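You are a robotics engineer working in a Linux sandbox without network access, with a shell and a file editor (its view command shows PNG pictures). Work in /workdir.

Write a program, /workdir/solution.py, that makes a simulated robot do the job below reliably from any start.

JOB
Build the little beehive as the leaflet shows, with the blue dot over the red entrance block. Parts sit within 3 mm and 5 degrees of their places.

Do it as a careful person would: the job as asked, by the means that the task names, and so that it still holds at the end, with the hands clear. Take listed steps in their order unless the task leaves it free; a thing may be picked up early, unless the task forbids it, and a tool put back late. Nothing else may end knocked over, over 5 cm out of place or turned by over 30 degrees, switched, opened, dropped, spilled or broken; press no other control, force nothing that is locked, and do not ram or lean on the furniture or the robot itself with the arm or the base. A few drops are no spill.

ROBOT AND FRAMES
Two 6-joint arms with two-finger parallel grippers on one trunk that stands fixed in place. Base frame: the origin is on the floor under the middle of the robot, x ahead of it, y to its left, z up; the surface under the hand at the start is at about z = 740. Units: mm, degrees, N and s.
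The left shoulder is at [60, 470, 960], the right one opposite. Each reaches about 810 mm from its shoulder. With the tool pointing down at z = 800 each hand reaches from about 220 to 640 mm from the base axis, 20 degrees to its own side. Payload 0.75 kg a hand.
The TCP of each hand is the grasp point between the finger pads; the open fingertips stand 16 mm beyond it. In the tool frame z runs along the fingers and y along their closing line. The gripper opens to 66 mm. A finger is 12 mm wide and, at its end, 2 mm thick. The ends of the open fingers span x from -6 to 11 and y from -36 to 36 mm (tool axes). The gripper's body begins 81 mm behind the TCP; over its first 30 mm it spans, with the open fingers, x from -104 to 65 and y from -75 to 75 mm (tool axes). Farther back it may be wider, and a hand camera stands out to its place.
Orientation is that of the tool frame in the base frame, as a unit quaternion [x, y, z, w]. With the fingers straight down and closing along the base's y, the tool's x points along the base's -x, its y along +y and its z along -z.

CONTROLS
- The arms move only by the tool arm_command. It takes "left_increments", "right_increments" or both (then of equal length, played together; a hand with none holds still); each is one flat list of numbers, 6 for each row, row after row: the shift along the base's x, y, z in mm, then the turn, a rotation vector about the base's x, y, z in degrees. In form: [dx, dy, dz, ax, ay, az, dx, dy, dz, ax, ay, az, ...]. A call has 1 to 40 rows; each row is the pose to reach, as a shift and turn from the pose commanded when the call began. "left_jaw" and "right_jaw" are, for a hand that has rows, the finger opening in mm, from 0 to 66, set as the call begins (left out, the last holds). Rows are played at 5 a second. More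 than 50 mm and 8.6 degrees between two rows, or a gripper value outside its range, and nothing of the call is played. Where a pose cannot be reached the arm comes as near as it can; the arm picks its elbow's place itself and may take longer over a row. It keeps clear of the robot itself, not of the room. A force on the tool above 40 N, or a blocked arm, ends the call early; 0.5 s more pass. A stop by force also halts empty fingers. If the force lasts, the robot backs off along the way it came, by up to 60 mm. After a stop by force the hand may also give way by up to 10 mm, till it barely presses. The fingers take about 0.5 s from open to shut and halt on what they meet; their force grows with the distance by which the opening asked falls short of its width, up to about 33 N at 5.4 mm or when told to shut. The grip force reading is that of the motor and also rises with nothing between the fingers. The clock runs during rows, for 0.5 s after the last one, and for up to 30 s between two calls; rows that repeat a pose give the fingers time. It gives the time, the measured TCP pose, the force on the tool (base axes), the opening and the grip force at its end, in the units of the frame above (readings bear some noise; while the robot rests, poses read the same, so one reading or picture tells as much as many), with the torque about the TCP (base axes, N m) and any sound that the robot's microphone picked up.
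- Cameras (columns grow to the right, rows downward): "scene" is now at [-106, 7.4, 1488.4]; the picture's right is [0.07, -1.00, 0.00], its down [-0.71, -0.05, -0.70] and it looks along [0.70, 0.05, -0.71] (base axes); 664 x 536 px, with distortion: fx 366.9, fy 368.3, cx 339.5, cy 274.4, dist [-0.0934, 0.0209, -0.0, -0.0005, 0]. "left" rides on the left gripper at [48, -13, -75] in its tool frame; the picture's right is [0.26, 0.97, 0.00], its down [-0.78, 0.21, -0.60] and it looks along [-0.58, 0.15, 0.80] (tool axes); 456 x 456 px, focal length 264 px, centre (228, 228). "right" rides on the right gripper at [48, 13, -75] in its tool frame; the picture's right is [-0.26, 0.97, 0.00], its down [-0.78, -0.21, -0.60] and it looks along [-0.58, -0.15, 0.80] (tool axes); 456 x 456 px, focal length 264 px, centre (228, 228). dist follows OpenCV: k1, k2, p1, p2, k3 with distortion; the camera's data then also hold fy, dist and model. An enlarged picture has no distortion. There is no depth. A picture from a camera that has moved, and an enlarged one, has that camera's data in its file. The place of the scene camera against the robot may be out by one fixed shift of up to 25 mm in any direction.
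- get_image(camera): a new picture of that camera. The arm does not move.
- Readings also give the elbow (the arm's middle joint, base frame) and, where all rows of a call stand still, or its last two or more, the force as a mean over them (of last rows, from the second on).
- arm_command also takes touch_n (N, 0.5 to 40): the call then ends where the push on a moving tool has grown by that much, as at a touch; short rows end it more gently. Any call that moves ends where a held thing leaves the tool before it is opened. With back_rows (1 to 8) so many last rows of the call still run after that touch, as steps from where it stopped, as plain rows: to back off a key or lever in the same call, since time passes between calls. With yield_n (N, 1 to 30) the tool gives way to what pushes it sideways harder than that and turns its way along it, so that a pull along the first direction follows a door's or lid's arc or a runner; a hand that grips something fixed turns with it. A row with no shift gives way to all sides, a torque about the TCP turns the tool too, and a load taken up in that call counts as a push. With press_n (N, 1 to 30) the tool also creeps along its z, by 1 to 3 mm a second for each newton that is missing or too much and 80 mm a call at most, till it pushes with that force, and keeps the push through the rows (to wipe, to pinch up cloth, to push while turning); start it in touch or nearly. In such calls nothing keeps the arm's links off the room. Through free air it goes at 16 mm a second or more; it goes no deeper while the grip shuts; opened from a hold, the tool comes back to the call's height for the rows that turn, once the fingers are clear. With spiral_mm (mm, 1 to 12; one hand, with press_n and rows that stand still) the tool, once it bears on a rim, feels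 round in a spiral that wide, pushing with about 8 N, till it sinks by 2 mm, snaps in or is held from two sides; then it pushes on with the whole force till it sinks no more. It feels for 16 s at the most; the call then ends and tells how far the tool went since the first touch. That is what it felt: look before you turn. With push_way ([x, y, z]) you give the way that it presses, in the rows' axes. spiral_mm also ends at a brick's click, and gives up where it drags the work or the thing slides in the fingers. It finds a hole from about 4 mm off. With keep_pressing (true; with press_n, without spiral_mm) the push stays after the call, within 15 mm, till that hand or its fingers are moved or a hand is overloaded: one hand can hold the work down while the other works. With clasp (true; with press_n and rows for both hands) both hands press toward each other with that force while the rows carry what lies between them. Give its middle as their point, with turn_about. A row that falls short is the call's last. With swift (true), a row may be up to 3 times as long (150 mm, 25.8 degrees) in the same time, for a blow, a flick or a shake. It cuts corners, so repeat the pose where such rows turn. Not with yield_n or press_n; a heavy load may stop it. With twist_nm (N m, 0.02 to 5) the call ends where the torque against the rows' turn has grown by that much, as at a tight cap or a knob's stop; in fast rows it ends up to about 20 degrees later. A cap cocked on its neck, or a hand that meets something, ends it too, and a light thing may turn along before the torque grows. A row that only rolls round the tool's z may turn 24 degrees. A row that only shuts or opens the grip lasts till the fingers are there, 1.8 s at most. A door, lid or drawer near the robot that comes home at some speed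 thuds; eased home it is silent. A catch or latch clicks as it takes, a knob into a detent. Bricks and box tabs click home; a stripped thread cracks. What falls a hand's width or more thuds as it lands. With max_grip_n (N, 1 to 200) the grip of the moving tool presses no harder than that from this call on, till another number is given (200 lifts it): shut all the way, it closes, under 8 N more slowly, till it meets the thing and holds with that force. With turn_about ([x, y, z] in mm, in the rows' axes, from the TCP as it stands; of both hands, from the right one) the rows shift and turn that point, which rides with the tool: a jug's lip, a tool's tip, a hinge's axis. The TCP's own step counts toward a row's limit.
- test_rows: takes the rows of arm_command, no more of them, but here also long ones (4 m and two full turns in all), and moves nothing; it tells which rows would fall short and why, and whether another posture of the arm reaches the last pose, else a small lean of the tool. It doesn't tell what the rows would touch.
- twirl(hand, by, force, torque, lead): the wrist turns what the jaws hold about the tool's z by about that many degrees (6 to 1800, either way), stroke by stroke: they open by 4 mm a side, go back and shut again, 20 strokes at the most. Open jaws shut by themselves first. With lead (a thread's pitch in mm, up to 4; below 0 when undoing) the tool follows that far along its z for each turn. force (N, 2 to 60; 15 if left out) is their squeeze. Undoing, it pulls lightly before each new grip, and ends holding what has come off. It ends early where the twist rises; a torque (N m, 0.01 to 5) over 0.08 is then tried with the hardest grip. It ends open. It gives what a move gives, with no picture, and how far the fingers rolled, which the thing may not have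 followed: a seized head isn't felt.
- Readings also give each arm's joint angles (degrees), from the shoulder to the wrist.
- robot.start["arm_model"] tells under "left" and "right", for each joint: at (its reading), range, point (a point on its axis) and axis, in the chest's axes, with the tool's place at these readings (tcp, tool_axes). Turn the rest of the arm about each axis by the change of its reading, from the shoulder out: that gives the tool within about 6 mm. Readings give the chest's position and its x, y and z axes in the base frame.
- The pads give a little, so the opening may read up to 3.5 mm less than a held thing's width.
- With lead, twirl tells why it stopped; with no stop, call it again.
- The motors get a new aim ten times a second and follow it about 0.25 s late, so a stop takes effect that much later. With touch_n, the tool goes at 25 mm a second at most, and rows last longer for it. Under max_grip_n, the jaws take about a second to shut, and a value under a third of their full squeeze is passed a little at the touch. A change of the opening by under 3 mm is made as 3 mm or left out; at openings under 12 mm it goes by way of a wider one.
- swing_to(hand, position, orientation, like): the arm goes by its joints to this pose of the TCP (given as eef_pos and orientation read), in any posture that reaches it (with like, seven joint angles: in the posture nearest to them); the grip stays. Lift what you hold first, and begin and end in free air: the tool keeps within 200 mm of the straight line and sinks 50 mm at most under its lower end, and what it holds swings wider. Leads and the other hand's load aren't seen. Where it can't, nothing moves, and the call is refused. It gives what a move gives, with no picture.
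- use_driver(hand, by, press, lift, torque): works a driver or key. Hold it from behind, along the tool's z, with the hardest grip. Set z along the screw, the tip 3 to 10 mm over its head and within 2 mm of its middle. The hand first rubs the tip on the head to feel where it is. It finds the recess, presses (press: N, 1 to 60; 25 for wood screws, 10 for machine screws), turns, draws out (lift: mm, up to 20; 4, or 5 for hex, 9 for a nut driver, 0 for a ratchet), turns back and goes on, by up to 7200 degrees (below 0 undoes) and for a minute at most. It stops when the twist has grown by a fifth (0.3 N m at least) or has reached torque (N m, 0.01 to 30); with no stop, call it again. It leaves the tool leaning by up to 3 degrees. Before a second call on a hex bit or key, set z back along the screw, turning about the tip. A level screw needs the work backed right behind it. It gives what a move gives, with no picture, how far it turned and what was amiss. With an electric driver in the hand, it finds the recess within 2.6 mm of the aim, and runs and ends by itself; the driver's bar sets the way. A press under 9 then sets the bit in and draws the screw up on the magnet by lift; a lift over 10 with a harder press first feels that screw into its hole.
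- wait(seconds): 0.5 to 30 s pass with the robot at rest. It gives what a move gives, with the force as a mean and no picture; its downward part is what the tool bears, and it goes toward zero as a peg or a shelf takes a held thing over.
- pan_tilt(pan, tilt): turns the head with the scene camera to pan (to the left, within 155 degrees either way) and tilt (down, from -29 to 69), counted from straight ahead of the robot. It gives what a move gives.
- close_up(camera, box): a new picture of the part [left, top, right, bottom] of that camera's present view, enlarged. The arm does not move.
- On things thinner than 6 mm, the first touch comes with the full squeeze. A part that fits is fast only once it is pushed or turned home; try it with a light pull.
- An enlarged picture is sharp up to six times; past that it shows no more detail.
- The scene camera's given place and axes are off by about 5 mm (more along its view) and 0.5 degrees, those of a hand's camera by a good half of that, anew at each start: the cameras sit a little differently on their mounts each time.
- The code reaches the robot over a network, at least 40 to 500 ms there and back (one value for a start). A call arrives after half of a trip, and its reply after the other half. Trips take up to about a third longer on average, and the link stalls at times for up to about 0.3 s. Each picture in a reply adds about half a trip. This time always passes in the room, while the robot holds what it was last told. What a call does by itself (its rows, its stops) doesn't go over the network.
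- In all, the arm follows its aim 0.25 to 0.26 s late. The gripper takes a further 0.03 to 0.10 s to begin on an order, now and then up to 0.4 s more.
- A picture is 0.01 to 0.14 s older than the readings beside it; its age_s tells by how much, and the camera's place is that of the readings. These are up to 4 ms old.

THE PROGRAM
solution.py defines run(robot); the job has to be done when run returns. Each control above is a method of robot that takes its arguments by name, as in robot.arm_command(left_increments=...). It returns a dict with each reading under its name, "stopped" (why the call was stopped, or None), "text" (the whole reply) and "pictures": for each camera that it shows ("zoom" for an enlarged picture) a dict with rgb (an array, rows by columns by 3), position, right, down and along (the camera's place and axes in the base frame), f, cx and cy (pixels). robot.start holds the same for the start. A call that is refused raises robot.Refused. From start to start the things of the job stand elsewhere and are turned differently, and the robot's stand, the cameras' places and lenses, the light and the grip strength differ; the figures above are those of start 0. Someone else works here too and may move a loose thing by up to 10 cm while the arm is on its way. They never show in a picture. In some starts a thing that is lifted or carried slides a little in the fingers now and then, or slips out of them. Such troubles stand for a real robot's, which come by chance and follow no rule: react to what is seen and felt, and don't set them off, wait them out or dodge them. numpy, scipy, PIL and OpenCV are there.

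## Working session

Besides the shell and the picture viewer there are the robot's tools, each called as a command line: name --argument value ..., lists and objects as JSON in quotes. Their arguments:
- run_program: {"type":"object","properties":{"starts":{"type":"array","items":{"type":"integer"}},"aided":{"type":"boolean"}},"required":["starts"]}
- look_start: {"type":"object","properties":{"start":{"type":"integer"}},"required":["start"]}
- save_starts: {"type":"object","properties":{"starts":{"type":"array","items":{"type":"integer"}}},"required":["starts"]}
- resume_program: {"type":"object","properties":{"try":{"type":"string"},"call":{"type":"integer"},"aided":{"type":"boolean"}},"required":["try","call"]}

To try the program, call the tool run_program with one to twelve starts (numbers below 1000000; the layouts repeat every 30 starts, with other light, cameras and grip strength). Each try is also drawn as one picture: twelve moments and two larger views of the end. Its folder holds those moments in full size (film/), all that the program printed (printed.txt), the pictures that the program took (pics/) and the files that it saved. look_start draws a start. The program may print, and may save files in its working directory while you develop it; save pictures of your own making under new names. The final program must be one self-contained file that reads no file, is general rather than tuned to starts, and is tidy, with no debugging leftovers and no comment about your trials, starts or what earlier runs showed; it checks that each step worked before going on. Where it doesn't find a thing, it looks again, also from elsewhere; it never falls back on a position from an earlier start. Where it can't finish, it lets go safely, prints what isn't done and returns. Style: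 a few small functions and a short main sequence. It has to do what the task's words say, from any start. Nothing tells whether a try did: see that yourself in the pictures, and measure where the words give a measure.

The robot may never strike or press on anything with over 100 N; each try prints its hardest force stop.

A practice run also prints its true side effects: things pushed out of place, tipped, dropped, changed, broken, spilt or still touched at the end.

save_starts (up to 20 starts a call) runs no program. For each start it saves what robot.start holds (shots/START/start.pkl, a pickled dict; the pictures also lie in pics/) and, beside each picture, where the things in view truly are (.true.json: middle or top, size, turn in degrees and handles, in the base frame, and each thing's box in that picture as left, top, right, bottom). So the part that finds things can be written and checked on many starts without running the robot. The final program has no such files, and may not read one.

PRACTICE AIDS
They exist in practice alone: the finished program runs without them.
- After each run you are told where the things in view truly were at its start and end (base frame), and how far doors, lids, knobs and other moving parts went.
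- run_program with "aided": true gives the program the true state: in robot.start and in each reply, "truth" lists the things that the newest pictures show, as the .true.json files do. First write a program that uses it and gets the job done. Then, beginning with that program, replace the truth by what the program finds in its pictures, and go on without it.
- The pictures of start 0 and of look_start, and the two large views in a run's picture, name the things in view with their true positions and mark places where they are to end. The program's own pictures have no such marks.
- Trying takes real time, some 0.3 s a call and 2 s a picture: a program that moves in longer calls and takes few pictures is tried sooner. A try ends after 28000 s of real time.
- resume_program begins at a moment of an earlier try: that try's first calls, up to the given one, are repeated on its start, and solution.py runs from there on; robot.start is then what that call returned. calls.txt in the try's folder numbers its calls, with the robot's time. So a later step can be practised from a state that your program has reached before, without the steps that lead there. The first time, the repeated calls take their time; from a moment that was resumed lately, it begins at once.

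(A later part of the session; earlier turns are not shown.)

View /workdir/pics/d.png

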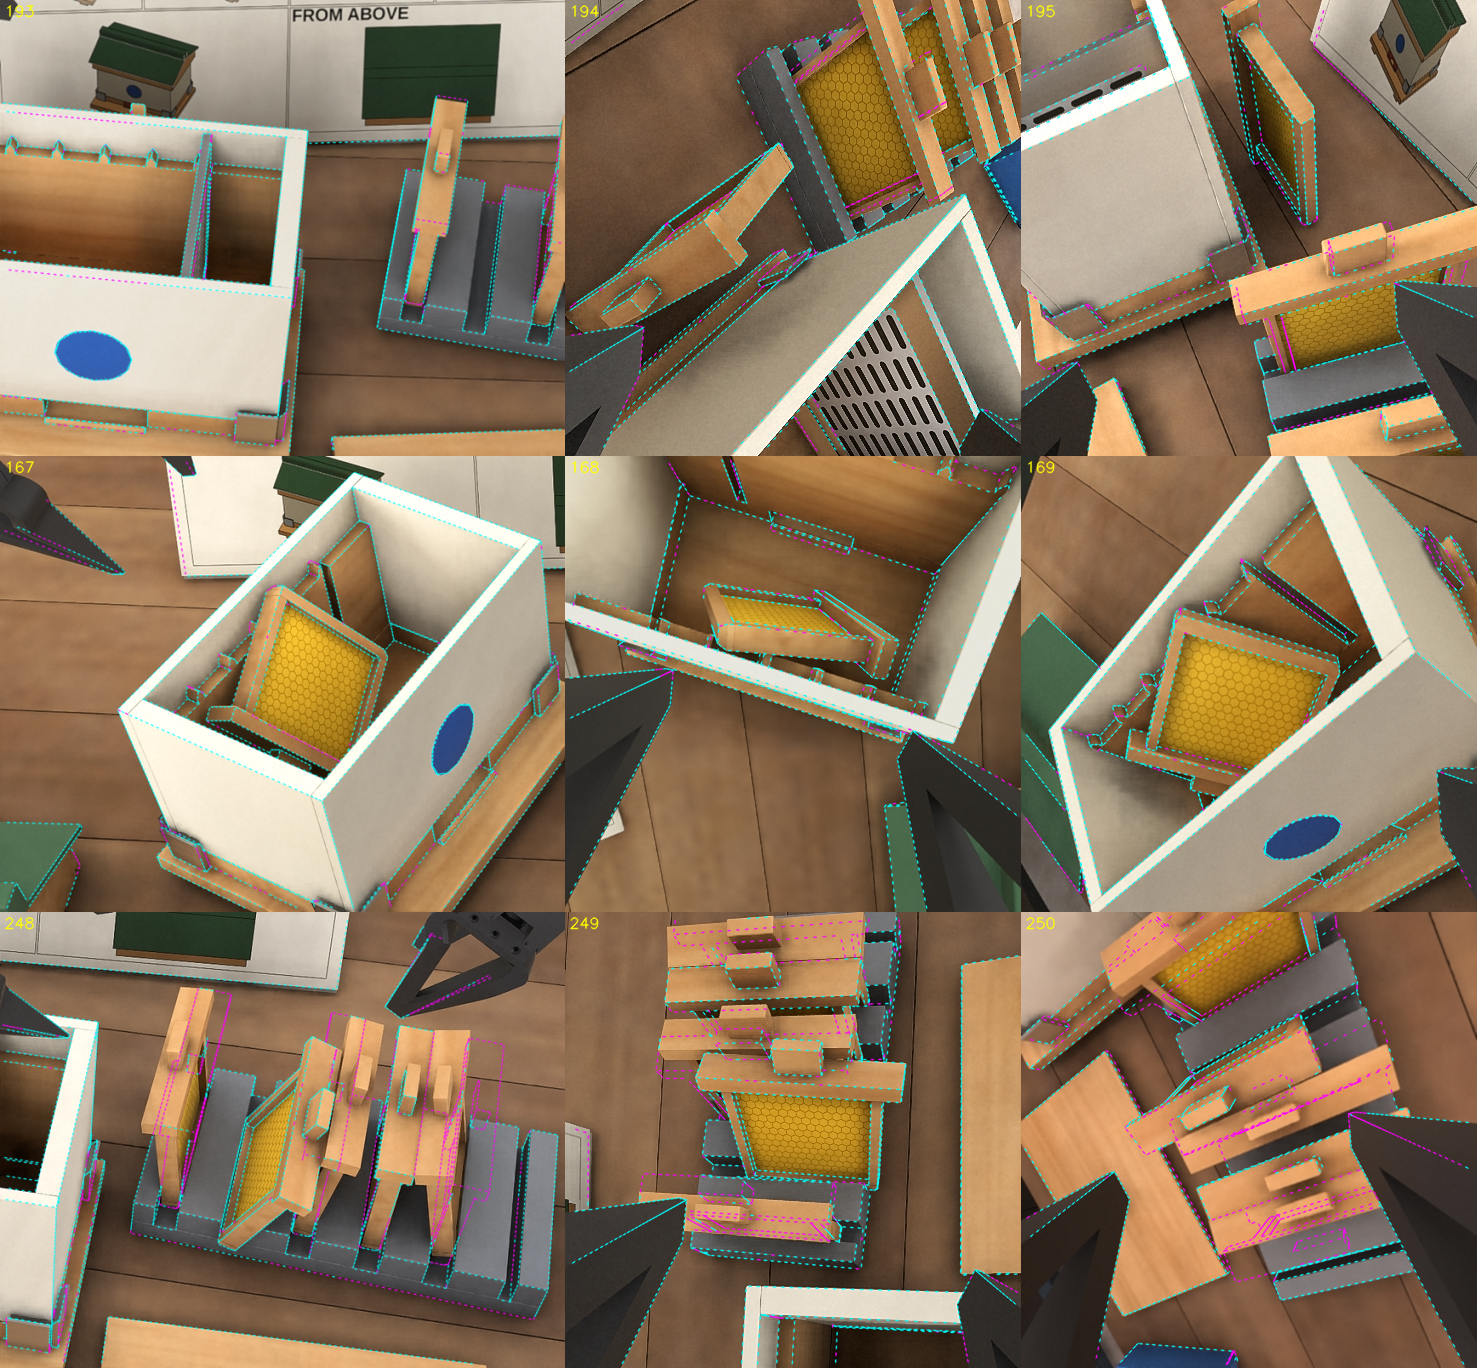

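```bash
cd /workdir && ls && wc -l src/* && cat build.sh
```

```text
ba.py
ba_cams.pkl
ba_models.py
big.py
build.sh
col.py
dev.py
dev_drops.py
dev_extra.py
dev_redo.py
dev_tail.py
dr.sh
drops
dv.py
e1.py
ed.py
endp.py
ev.sh
fr.py
fr2.py
fr3.py
fr4.py
kcov.py
kdrop.py
kin1.pkl
kshove.py
ksim.py
ktake.py
kwhy.py
lay.py
lg.sh
mont.py
o1.txt
o2.txt
o3.txt
old
ov.py
pics
prof.out
pv.py
rp.py
runs
rwhy.py
seat.py
shots
solution.py
src
start0
t1.py
t2.py
t3.py
tables.pkl
tcal.py
tconv.py
tfind.py
tfing.py
tl.py
tplan.py
tru.py
ttab.py
undef.py
v1.py
why.py
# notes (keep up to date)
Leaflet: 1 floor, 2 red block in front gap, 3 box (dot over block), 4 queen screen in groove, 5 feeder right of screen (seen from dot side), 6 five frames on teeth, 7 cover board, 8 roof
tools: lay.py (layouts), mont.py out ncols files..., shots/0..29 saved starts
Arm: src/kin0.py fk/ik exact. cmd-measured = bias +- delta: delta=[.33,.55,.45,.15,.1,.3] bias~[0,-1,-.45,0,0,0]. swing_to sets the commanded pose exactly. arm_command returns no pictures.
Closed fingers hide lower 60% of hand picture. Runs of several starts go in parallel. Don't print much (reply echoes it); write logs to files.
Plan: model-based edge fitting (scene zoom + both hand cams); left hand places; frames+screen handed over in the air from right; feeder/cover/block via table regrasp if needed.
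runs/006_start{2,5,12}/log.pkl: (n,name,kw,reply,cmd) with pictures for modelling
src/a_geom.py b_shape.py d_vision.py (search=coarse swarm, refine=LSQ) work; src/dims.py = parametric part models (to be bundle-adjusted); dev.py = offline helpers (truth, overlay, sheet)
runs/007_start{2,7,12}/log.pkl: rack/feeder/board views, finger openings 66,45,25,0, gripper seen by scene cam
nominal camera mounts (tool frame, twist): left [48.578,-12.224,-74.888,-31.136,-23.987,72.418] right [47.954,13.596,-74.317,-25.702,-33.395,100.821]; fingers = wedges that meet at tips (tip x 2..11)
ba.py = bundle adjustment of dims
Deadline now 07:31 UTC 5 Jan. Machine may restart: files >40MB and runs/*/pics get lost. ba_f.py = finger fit
  107 src/a_geom.py
  185 src/b_shape.py
   82 src/c_world.py
  215 src/d_vision.py
  179 src/e_arm.py
  195 src/f_find.py
  340 src/g_plan.py
  417 src/h_skill.py
   93 src/i_main.py
 1813 total
#!/bin/bash
# build.sh [python list of step indices | None | final]
cd /workdir
cat src/?_*.py > solution.py
if [ "$1" != final ]; then
echo "_ONLY = ${1:-None}" >> solution.py
echo "_TRACED = 'survey calibrate find find_fallen make_sure_of spot choose_plan clearing_plan pick close_on hand_over place look_at_seat insert let_go viewpoint travel recover review'" >> solution.py
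cat dev_tail.py dev_extra.py >> solution.py
fi
python -c "import ast;ast.parse(open('solution.py').read())" && wc -l solution.py
```

```bash
cd /workdir && cat src/a_geom.py src/b_shape.py src/c_world.py
```

```text
"""Builds the little beehive.

Every part has a solid model whose edges are fitted to the pictures of the three cameras. One filter
keeps the places of the parts together with the errors of the arms and cameras. Grasps, hand-overs
and paths are planned in that model, and a part is steered home by its fitted place against the hive.
"""
from collections import namedtuple
from contextlib import suppress
from functools import cache
from itertools import combinations, islice, permutations, product
from operator import attrgetter

import cv2
import numpy as np
from scipy.linalg import block_diag
from scipy.spatial import ConvexHull
from scipy.spatial.transform import Rotation

inv, norm = np.linalg.inv, np.linalg.norm
RNG = np.random.default_rng(0)
TABLE_Z = 740.0


class Trouble(Exception):
    """A step did not work out."""


class Missing(Exception):
    """A thing is nowhere to be seen."""


# ---------------------------------------------------------------- poses (4 x 4, mm and degrees)

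def pose(shift=(0, 0, 0), turn=(0, 0, 0)):
    T = np.eye(4)
    T[:3, :3] = cv2.Rodrigues(np.radians(np.asarray(turn, float)))[0]
    T[:3, 3] = shift
    return T


def move(x=0, y=0, z=0):
    return pose((x, y, z))


def rx(angle):
    return pose(turn=(angle, 0, 0))


def ry(angle):
    return pose(turn=(0, angle, 0))


def rz(angle):
    return pose(turn=(0, 0, angle))


def apply(T, points):
    return np.asarray(points, float) @ T[:3, :3].T + T[:3, 3]


def twist(T):
    """Shift and rotation vector of a pose."""
    return np.r_[T[:3, 3], Rotation.from_matrix(T[:3, :3]).as_rotvec(degrees=True)]


def adjoint(T):
    """Turns a small motion in the frame T into the same motion in the outer frame."""
    A = np.zeros((6, 6))
    A[:3, :3] = A[3:, 3:] = T[:3, :3]
    A[:3, 3:] = np.radians(np.cross(T[:3, 3], T[:3, :3].T).T)
    return A


def apart(A, B, distance, angle):
    """How far two poses are apart, in units of this distance or this angle, whichever gives more."""
    t = twist(inv(A) @ B)
    return max(norm(t[:3]) / distance, norm(t[3:]) / angle)


def between(A, B, share):
    t = twist(inv(A) @ B) * share
    return A @ pose(t[:3], t[3:])


def eased(length):
    """Shares of a way of this many steps, with a gentle start and end."""
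    t = np.linspace(0, 1, int(1.4 * length) + 2)[1:]
    return t - 0.06 * np.sin(2 * np.pi * t)


def unit(v):
    return v / np.maximum(norm(v, axis=-1, keepdims=True), 1e-9)


def random_turns(count, spread=None):
    """Poses that only turn: any way, or by about this many degrees about each axis."""
    turns = np.tile(np.eye(4), (count, 1, 1))
    quaternions = RNG.standard_normal((count, 4)) + (0, 0, 0, 115 / spread if spread else 0)
    turns[:, :3, :3] = Rotation.from_quat(quaternions).as_matrix()
    return turns


def tool(point, heading, tilt):
    """A hand that points down, has its camera toward `heading` and leans its fingers that way by `tilt`."""
    return move(*point) @ rz(heading) @ ry(-tilt) @ rx(180)


# ---------------------------------------------------------------- solid models

TABLE, WOOD, WHITE, RED, BLUE, GREEN, GREY, COMB, ROBOT = range(9)
COLOURS = np.log([(136, 108, 86), (233, 185, 132), (228, 216, 204), (187, 76, 66), (75, 113, 165),
                  (105, 135, 110), (113, 108, 102), (205, 165, 60), (69, 68, 69)])


class Shape:
    """A union of convex solids, each given as (material, corner points)."""

    def __init__(self, solids):
        faces, ends, sides, count = [], [], [], 0
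        for _, points in solids:
            planes = ConvexHull(points).equations
            on = np.abs(points @ planes[:, :3].T + planes[:, 3]) < 1e-3
            first = np.unique(on, axis=1, return_index=True)[1]
            planes, on = planes[first], on[:, first]
            faces.append(planes)
            for i, j in combinations(range(len(points)), 2):
                if (on[i] & on[j]).sum() == 2:
                    ends.append((count + i, count + j))
                    sides.append(planes[on[i] & on[j], :3])
            count += len(points)
        most = max(map(len, faces))
        self.planes = np.array([np.resize(f, (most, 4)) for f in faces], np.float32)
        self.materials = np.array([m for m, _ in solids])
        self.centres = np.array([(p.min(0) + p.max(0)) / 2 for _, p in solids])
        self.radii = np.array([norm(p.max(0) - p.min(0)) / 2 for _, p in solids])
        self.corners, self.ends = np.vstack([p for _, p in solids]), np.array(ends)
        self.edges, self.sides = self.corners[self.ends], np.array(sides)
        self.low, self.high = self.corners.min(0), self.corners.max(0)
        self.middle, self.radius = (self.low + self.high) / 2, norm(self.high - self.low) / 2
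        self.points = np.vstack([self.corners, self.outline(np.clip(self.radius / 10, 4, 10))[0]])

    def cast(self, origin, rays):
        """Distance, surface normal and material where each ray first meets the shape."""
        distance, normal = np.full(len(rays), np.inf), np.zeros((len(rays), 3))
        material = np.zeros(len(rays), int)
        centres = self.centres - origin
        ray, solid = np.nonzero((rays @ centres.T) ** 2 > (centres ** 2).sum(1) - self.radii ** 2)
        planes = self.planes[solid]
        slope = np.einsum('nfk,nk->nf', planes[..., :3], rays[ray].astype(np.float32)) + 1e-9
        t = -(self.planes[..., :3] @ origin + self.planes[..., 3])[solid] / slope
        enter = np.where(slope < 0, t, -np.inf)
        near = enter.max(1)
        hit = np.flatnonzero((near < np.where(slope > 0, t, np.inf).min(1)) & (near > 0))
        hit = hit[np.argsort(-near[hit])]
        distance[ray[hit]] = near[hit]
        normal[ray[hit]] = planes[hit, enter[hit].argmax(1), :3]
        material[ray[hit]] = self.materials[solid[hit]]
        return distance, normal, material

    def clearance(self, points):
        """A lower bound for the distance of each point from the shape."""
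        flat = self.planes.reshape(-1, 4)
        heights = points.astype(np.float32) @ flat[:, :3].T + flat[:, 3]
        return heights.reshape(len(points), *self.planes.shape[:2]).max(2).min(1)

    def outline(self, step):
        """Points along all edges, and the edge that each lies on."""
        counts = np.ceil(norm(self.edges[:, 1] - self.edges[:, 0], axis=1) / step).astype(int)
        edge = np.repeat(np.arange(len(counts)), counts)
        share = (np.arange(len(edge)) - np.repeat(np.cumsum(counts) - counts, counts) + 0.5) / counts[edge]
        start, end = self.edges[edge, 0], self.edges[edge, 1]
        return start + share[:, None] * (end - start), edge


def cuboid(material, xs, ys, zs):
    """A single number stands for the span from minus to plus that number."""
    spans = [(-s, s) if np.isscalar(s) else s for s in (xs, ys, zs)]
    return material, np.array(list(product(*spans)), float)


def prism(material, axis, span, profile):
    """A profile in the other two axes, drawn out over a span along the given axis."""
    return material, np.array([np.insert(np.array(p, float), axis, s) for s in span for p in profile])


def tapered(material, x, y, zs, inset, rise):
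    """A cuboid that narrows by `inset` over the lowest `rise` of its height."""
    rings = [(x - inset, y - inset, zs[0]), (x, y, zs[0] + rise), (x, y, zs[1])]
    return material, np.array([(i * a, j * b, z) for a, b, z in rings for i in (-1, 1) for j in (-1, 1)], float)


def mirrored(axis, *solids):
    flip = np.where(np.arange(3) == axis, -1, 1)
    return list(solids) + [(material, points * flip) for material, points in solids]


def circle(radius, count, height=0):
    return [(radius * np.cos(a), height + radius * np.sin(a)) for a in np.arange(count) * 2 * np.pi / count]


def corner_guide(axis, at, span):
    return prism(GREY, 1 - axis, span, [(at, 23.6), (at + 3.9, 23.6), (at + 3.9, 51.7), (at, 45.8)])


def tooth(x):
    end = min(x + 2.8, 46.5)
    return prism(WOOD, 1, (50.1, 57.8), [(x - 2.8, 84.2), (end, 84.2), (x - 2.8, 87.5), (end, 87.5), (x, 92)])


FINGER = [(ROBOT, np.array([*product((-1.5, 8.4), (0, 1.65), [16]), (19.5, 6.05, -41.4), (20.7, 25.4, -42.4),
                            (-26.9, 6.76, -58.4), (-16.4, 27, -58.4)]))]
KNUCKLE = [cuboid(ROBOT, (-30, 28), (5, 27), (-62, -45)), cuboid(ROBOT, (-26, 23), (7, 32), (-81, -62))]

SHAPES = {name: Shape(solids) for name, solids in {
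    'floor': [cuboid(WOOD, 116, (-95, 74), (12, 23.6)), cuboid(WOOD, 107, (50.1, 65), (23.6, 39.3)),
              *[prism(WOOD, 0, (-30, 30), [(y - 2.3, 23.6), (y + 2.3, 23.6), (y, 26.5)]) for y in (-68, -47)],
              *mirrored(0, cuboid(WOOD, (31, 107), (-65, -50.1), (23.6, 39.3)),
                        cuboid(WOOD, (95.1, 107), 50.1, (23.6, 39.3)),
                        *mirrored(1, corner_guide(0, 107.6, (41, 65.3)), corner_guide(1, 65.6, (83, 107.3))))],
    'block': [cuboid(RED, 30, 7.5, (8, 15.5)), *mirrored(0, cuboid(RED, (10, 30), 7.5, (0, 8)))],
    'box': [*mirrored(0, cuboid(WHITE, (95, 107), 57.8, (0, 110))), prism(BLUE, 1, (-65.4, -65), circle(21.7, 12, 45.3)),
            *mirrored(1, cuboid(WHITE, 107, (57.8, 65), (0, 110)), cuboid(WOOD, (-95, 46.5), (50.1, 57.8), (0, 84.2)),
                      cuboid(WOOD, (53.5, 95), (50.1, 57.8), (0, 84.2)), *map(tooth, range(-94, 47, 28)))],
    'screen': [tapered(GREY, 2.5, 57, (19, 123), 2, 5), tapered(GREY, 2.5, 49.1, (0, 20), 2, 5),
               cuboid(WHITE, 2.6, 45.2, (28, 108))],
    'feeder': [*mirrored(0, cuboid(BLUE, (15, 18), 48, (3.5, 114))), *mirrored(1, cuboid(BLUE, 15, (45, 48), (3.5, 114))),
               cuboid(BLUE, 15, 2, (3.5, 114)), tapered(BLUE, 18, 48, (0, 4.5), 3, 3.5)],
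    'frame': [cuboid(WOOD, 10, 56.5, (79, 87.2)), cuboid(WOOD, 3.8, 12.8, (87.2, 102)), tapered(WOOD, 6, 46, (0, 7), 2, 4),
              *mirrored(1, cuboid(WOOD, 6, (40, 46), (7, 79))), cuboid(COMB, 1, 40, (7, 79))],
    'board': [cuboid(WOOD, 107, 65, (5, 9.6)), cuboid(WOOD, 80, 40, (0, 5)), prism(WOOD, 2, (9.6, 28), circle(12.1, 12))],
    'roof': [cuboid(GREEN, 122.5, 8.5, (56, 76)),
             prism(WOOD, 0, (-115.7, 115.7), [(-73.5, 0), (73.5, 0), (73.5, 28), (0, 56), (-73.5, 28)]),
             *mirrored(1, prism(GREEN, 0, (-122.5, 122.5), [(0, 61), (83, 28.8), (81.8, 25.6), (0, 57.3)]))],
    'rack': [cuboid(GREY, 120, 60, (0, 12)), *[cuboid(GREY, (x + 7, x + 33), 60, (12, 30)) for x in range(-100, 21, 40)],
             *[cuboid(GREY, span, 60, (12, 30)) for span in ((-120, -107), (67, 96.5), (103.5, 120))]],
    'leaflet': [prism(WHITE, 0, (-210, 210), [(-96, 0), (39, 265), (96, 0)])],
    'trunk': [cuboid(ROBOT, (-210, 120), (-1060, 120), (-167, -127))],
    'shoulder': [cuboid(ROBOT, 70, 70, (-127, -45)), cuboid(ROBOT, 25, 50, (-45, 20))],
    'upper arm': [cuboid(ROBOT, 22, 48, (-25, 70)), cuboid(ROBOT, 16, 24, (70, 270)), cuboid(ROBOT, (-20, 82), 46, (270, 322))],
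    'forearm': [cuboid(ROBOT, (-15, 75), 46, 20), cuboid(ROBOT, (75, 198), 22, 17)],
    'cuff': [cuboid(ROBOT, (-102, 13), 27, 21), cuboid(ROBOT, (-102, -42), 22, (21, 37))],
    'wrist': [cuboid(ROBOT, (-12, 72), 26, (-18, 38))],
    'palm': [cuboid(ROBOT, (-28, 26), 75, (-104, -81)), cuboid(ROBOT, (-70, 28), 32, (-130, -100)),
             cuboid(ROBOT, (-112, -62), 25, (-150, -88)), cuboid(ROBOT, (40, 65), 26, (-94, -70))],
    'finger+': FINGER, 'finger-': mirrored(1, *FINGER)[1:], 'knuckle+': KNUCKLE, 'knuckle-': mirrored(1, *KNUCKLE)[2:],
}.items()}


def bounds(solids):
    """Middle, axes and half size of the cuboid round each of a list of (shape, pose)."""
    poses = np.array([T for _, T in solids]).reshape(-1, 4, 4)[:, :3]
    middle, high = np.array([(shape.middle, shape.high) for shape, _ in solids]).reshape(-1, 2, 3).swapaxes(0, 1)
    return np.einsum('nij,nj->ni', poses[..., :3], middle) + poses[..., 3], poses[..., :3], high - middle


def room(these, those, enough=30.0):
    """The least distance between two lists of (shape, pose), or `enough` where it is more."""
    (p, P, g), (q, Q, h), least = bounds(these), bounds(those), enough
    overlap, offset = np.abs(P.swapaxes(1, 2)[:, None] @ Q), q - p[:, None]
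    gaps = np.maximum(np.abs(np.einsum('nmk,nki->nmi', offset, P)) - np.einsum('nmij,mj->nmi', overlap, h) - g[:, None],
                      np.abs(np.einsum('nmk,mkj->nmj', offset, Q)) - np.einsum('nmij,ni->nmj', overlap, g) - h).max(2)
    for i, j in np.argwhere(gaps < enough):
        for (first, A), (second, B) in permutations((these[i], those[j])) if gaps[i, j] < max(least, 0) else ():
            points = apply(inv(B) @ A, first.points)
            near = (np.abs(points - second.middle) < second.high - second.middle + max(least, 0)).all(1)
            least = min(least, second.clearance(points[near]).min()) if near.any() else least
    return least


def headroom(these):
    """The height of the lowest corner of a list of (shape, pose) over the table."""
    return min(apply(T, shape.corners)[:, 2].min() for shape, T in these) - TABLE_Z


def leeway(these, those, enough):
    """Like `room`, with the table among the others."""
    return min(headroom(these), room(these, those, enough))


def cast(solids, origin, rays):
    """Distance, normal and material of what each ray meets first in a list of (shape, pose), else of the table."""
    distance = (TABLE_Z - 3 - origin[2]) / np.minimum(rays[:, 2], -1e-3)
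    normal, material = np.tile([0., 0., 1.], (len(rays), 1)), np.full(len(rays), TABLE)
    for shape, T in solids:
        centre = apply(T, shape.middle) - origin
        if ((rays @ centre) ** 2 > centre @ centre - shape.radius ** 2).any():
            d, n, m = shape.cast(apply(inv(T), origin), rays @ T[:3, :3])
            nearer = d < distance
            distance[nearer], normal[nearer], material[nearer] = d[nearer], n[nearer] @ T[:3, :3].T, m[nearer]
    return distance, normal, material


# ---------------------------------------------------------------- what is believed about the room

class Body:
    """Something with a pose, fixed to a parent body or to the room."""

    def __init__(self, name, local, parent):
        self.name, self.shape, self.local, self.parent, self.slot = name, SHAPES.get(name), local, parent, None
        self.lost = self.fell = False

    @property
    def pose(self):
        return self.local if self.parent is None else self.parent.pose @ self.local

    @property
    def middle(self):
        return apply(self.pose, self.shape.middle)

    def rides_on(self, other):
        return self is other or (self.parent is not None and self.parent.rides_on(other))


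def solids_of(bodies):
    return [(body.shape, body.pose) for body in bodies]


class World:
    """All bodies, and one covariance over the six coordinates of each body whose place is uncertain."""

    def __init__(self):
        self.solids, self.unsure, self.covariance, self.table = [], [], np.zeros((0, 0)), None

    def add(self, name, local=np.eye(4), parent=None, spread=None):
        body = Body(name, local, parent)
        if body.shape:
            self.solids.append(body)
        if spread is not None:
            body.slot = slice(len(self.covariance), len(self.covariance) + 6)
            self.covariance = block_diag(self.covariance, np.diag(np.square(spread)))
            self.unsure.append(body)
        return body

    def riders(self, body):
        return [b for b in self.solids if b.rides_on(body)]

    def others(self, *bodies):
        """Shape and pose of all that rides on none of these bodies."""
        return solids_of(b for b in self.solids if not any(map(b.rides_on, bodies)))

    def loosen(self, body, spread, frame=None):
        """Allow for a motion of the body; the spread is meant in `frame`, else upright about its middle."""
        A = adjoint(inv(body.pose) @ (move(*body.middle) if frame is None else frame))
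        self.covariance[body.slot, body.slot] += A @ np.diag(np.square(spread)) @ A.T

    def put(self, body, T, parent=None):
        """Give the body a new place and forget what was known about the old one."""
        body.parent, body.local = parent, T if parent is None else inv(parent.pose) @ T
        self.covariance[body.slot] = self.covariance[:, body.slot] = 0

    def fade(self, body, kept, spread):
        """Keep only a share of a body's small error, and let a new one of this spread take its place."""
        body.local = between(np.eye(4), body.local, kept)
        self.covariance[body.slot] *= kept
        self.covariance[:, body.slot] *= kept
        self.loosen(body, np.sqrt(1 - kept ** 2) * np.array(spread), body.pose)

    def motion(self, body):
        """How the body moves in the room with each uncertain coordinate."""
        M = np.zeros((6, len(self.covariance)))
        for link in self.unsure:
            if body.rides_on(link):
                M[:, link.slot] = adjoint(link.pose)
        return M

    def state(self):
        return [b.local for b in self.unsure], self.covariance.copy()

    def restore(self, state, shift=0):
        self.covariance = state[1].copy()
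        for body, local, c in zip(self.unsure, state[0], (shift + np.zeros(len(state[1]))).reshape(-1, 6)):
            body.local = local @ pose(c[:3], c[3:])
```

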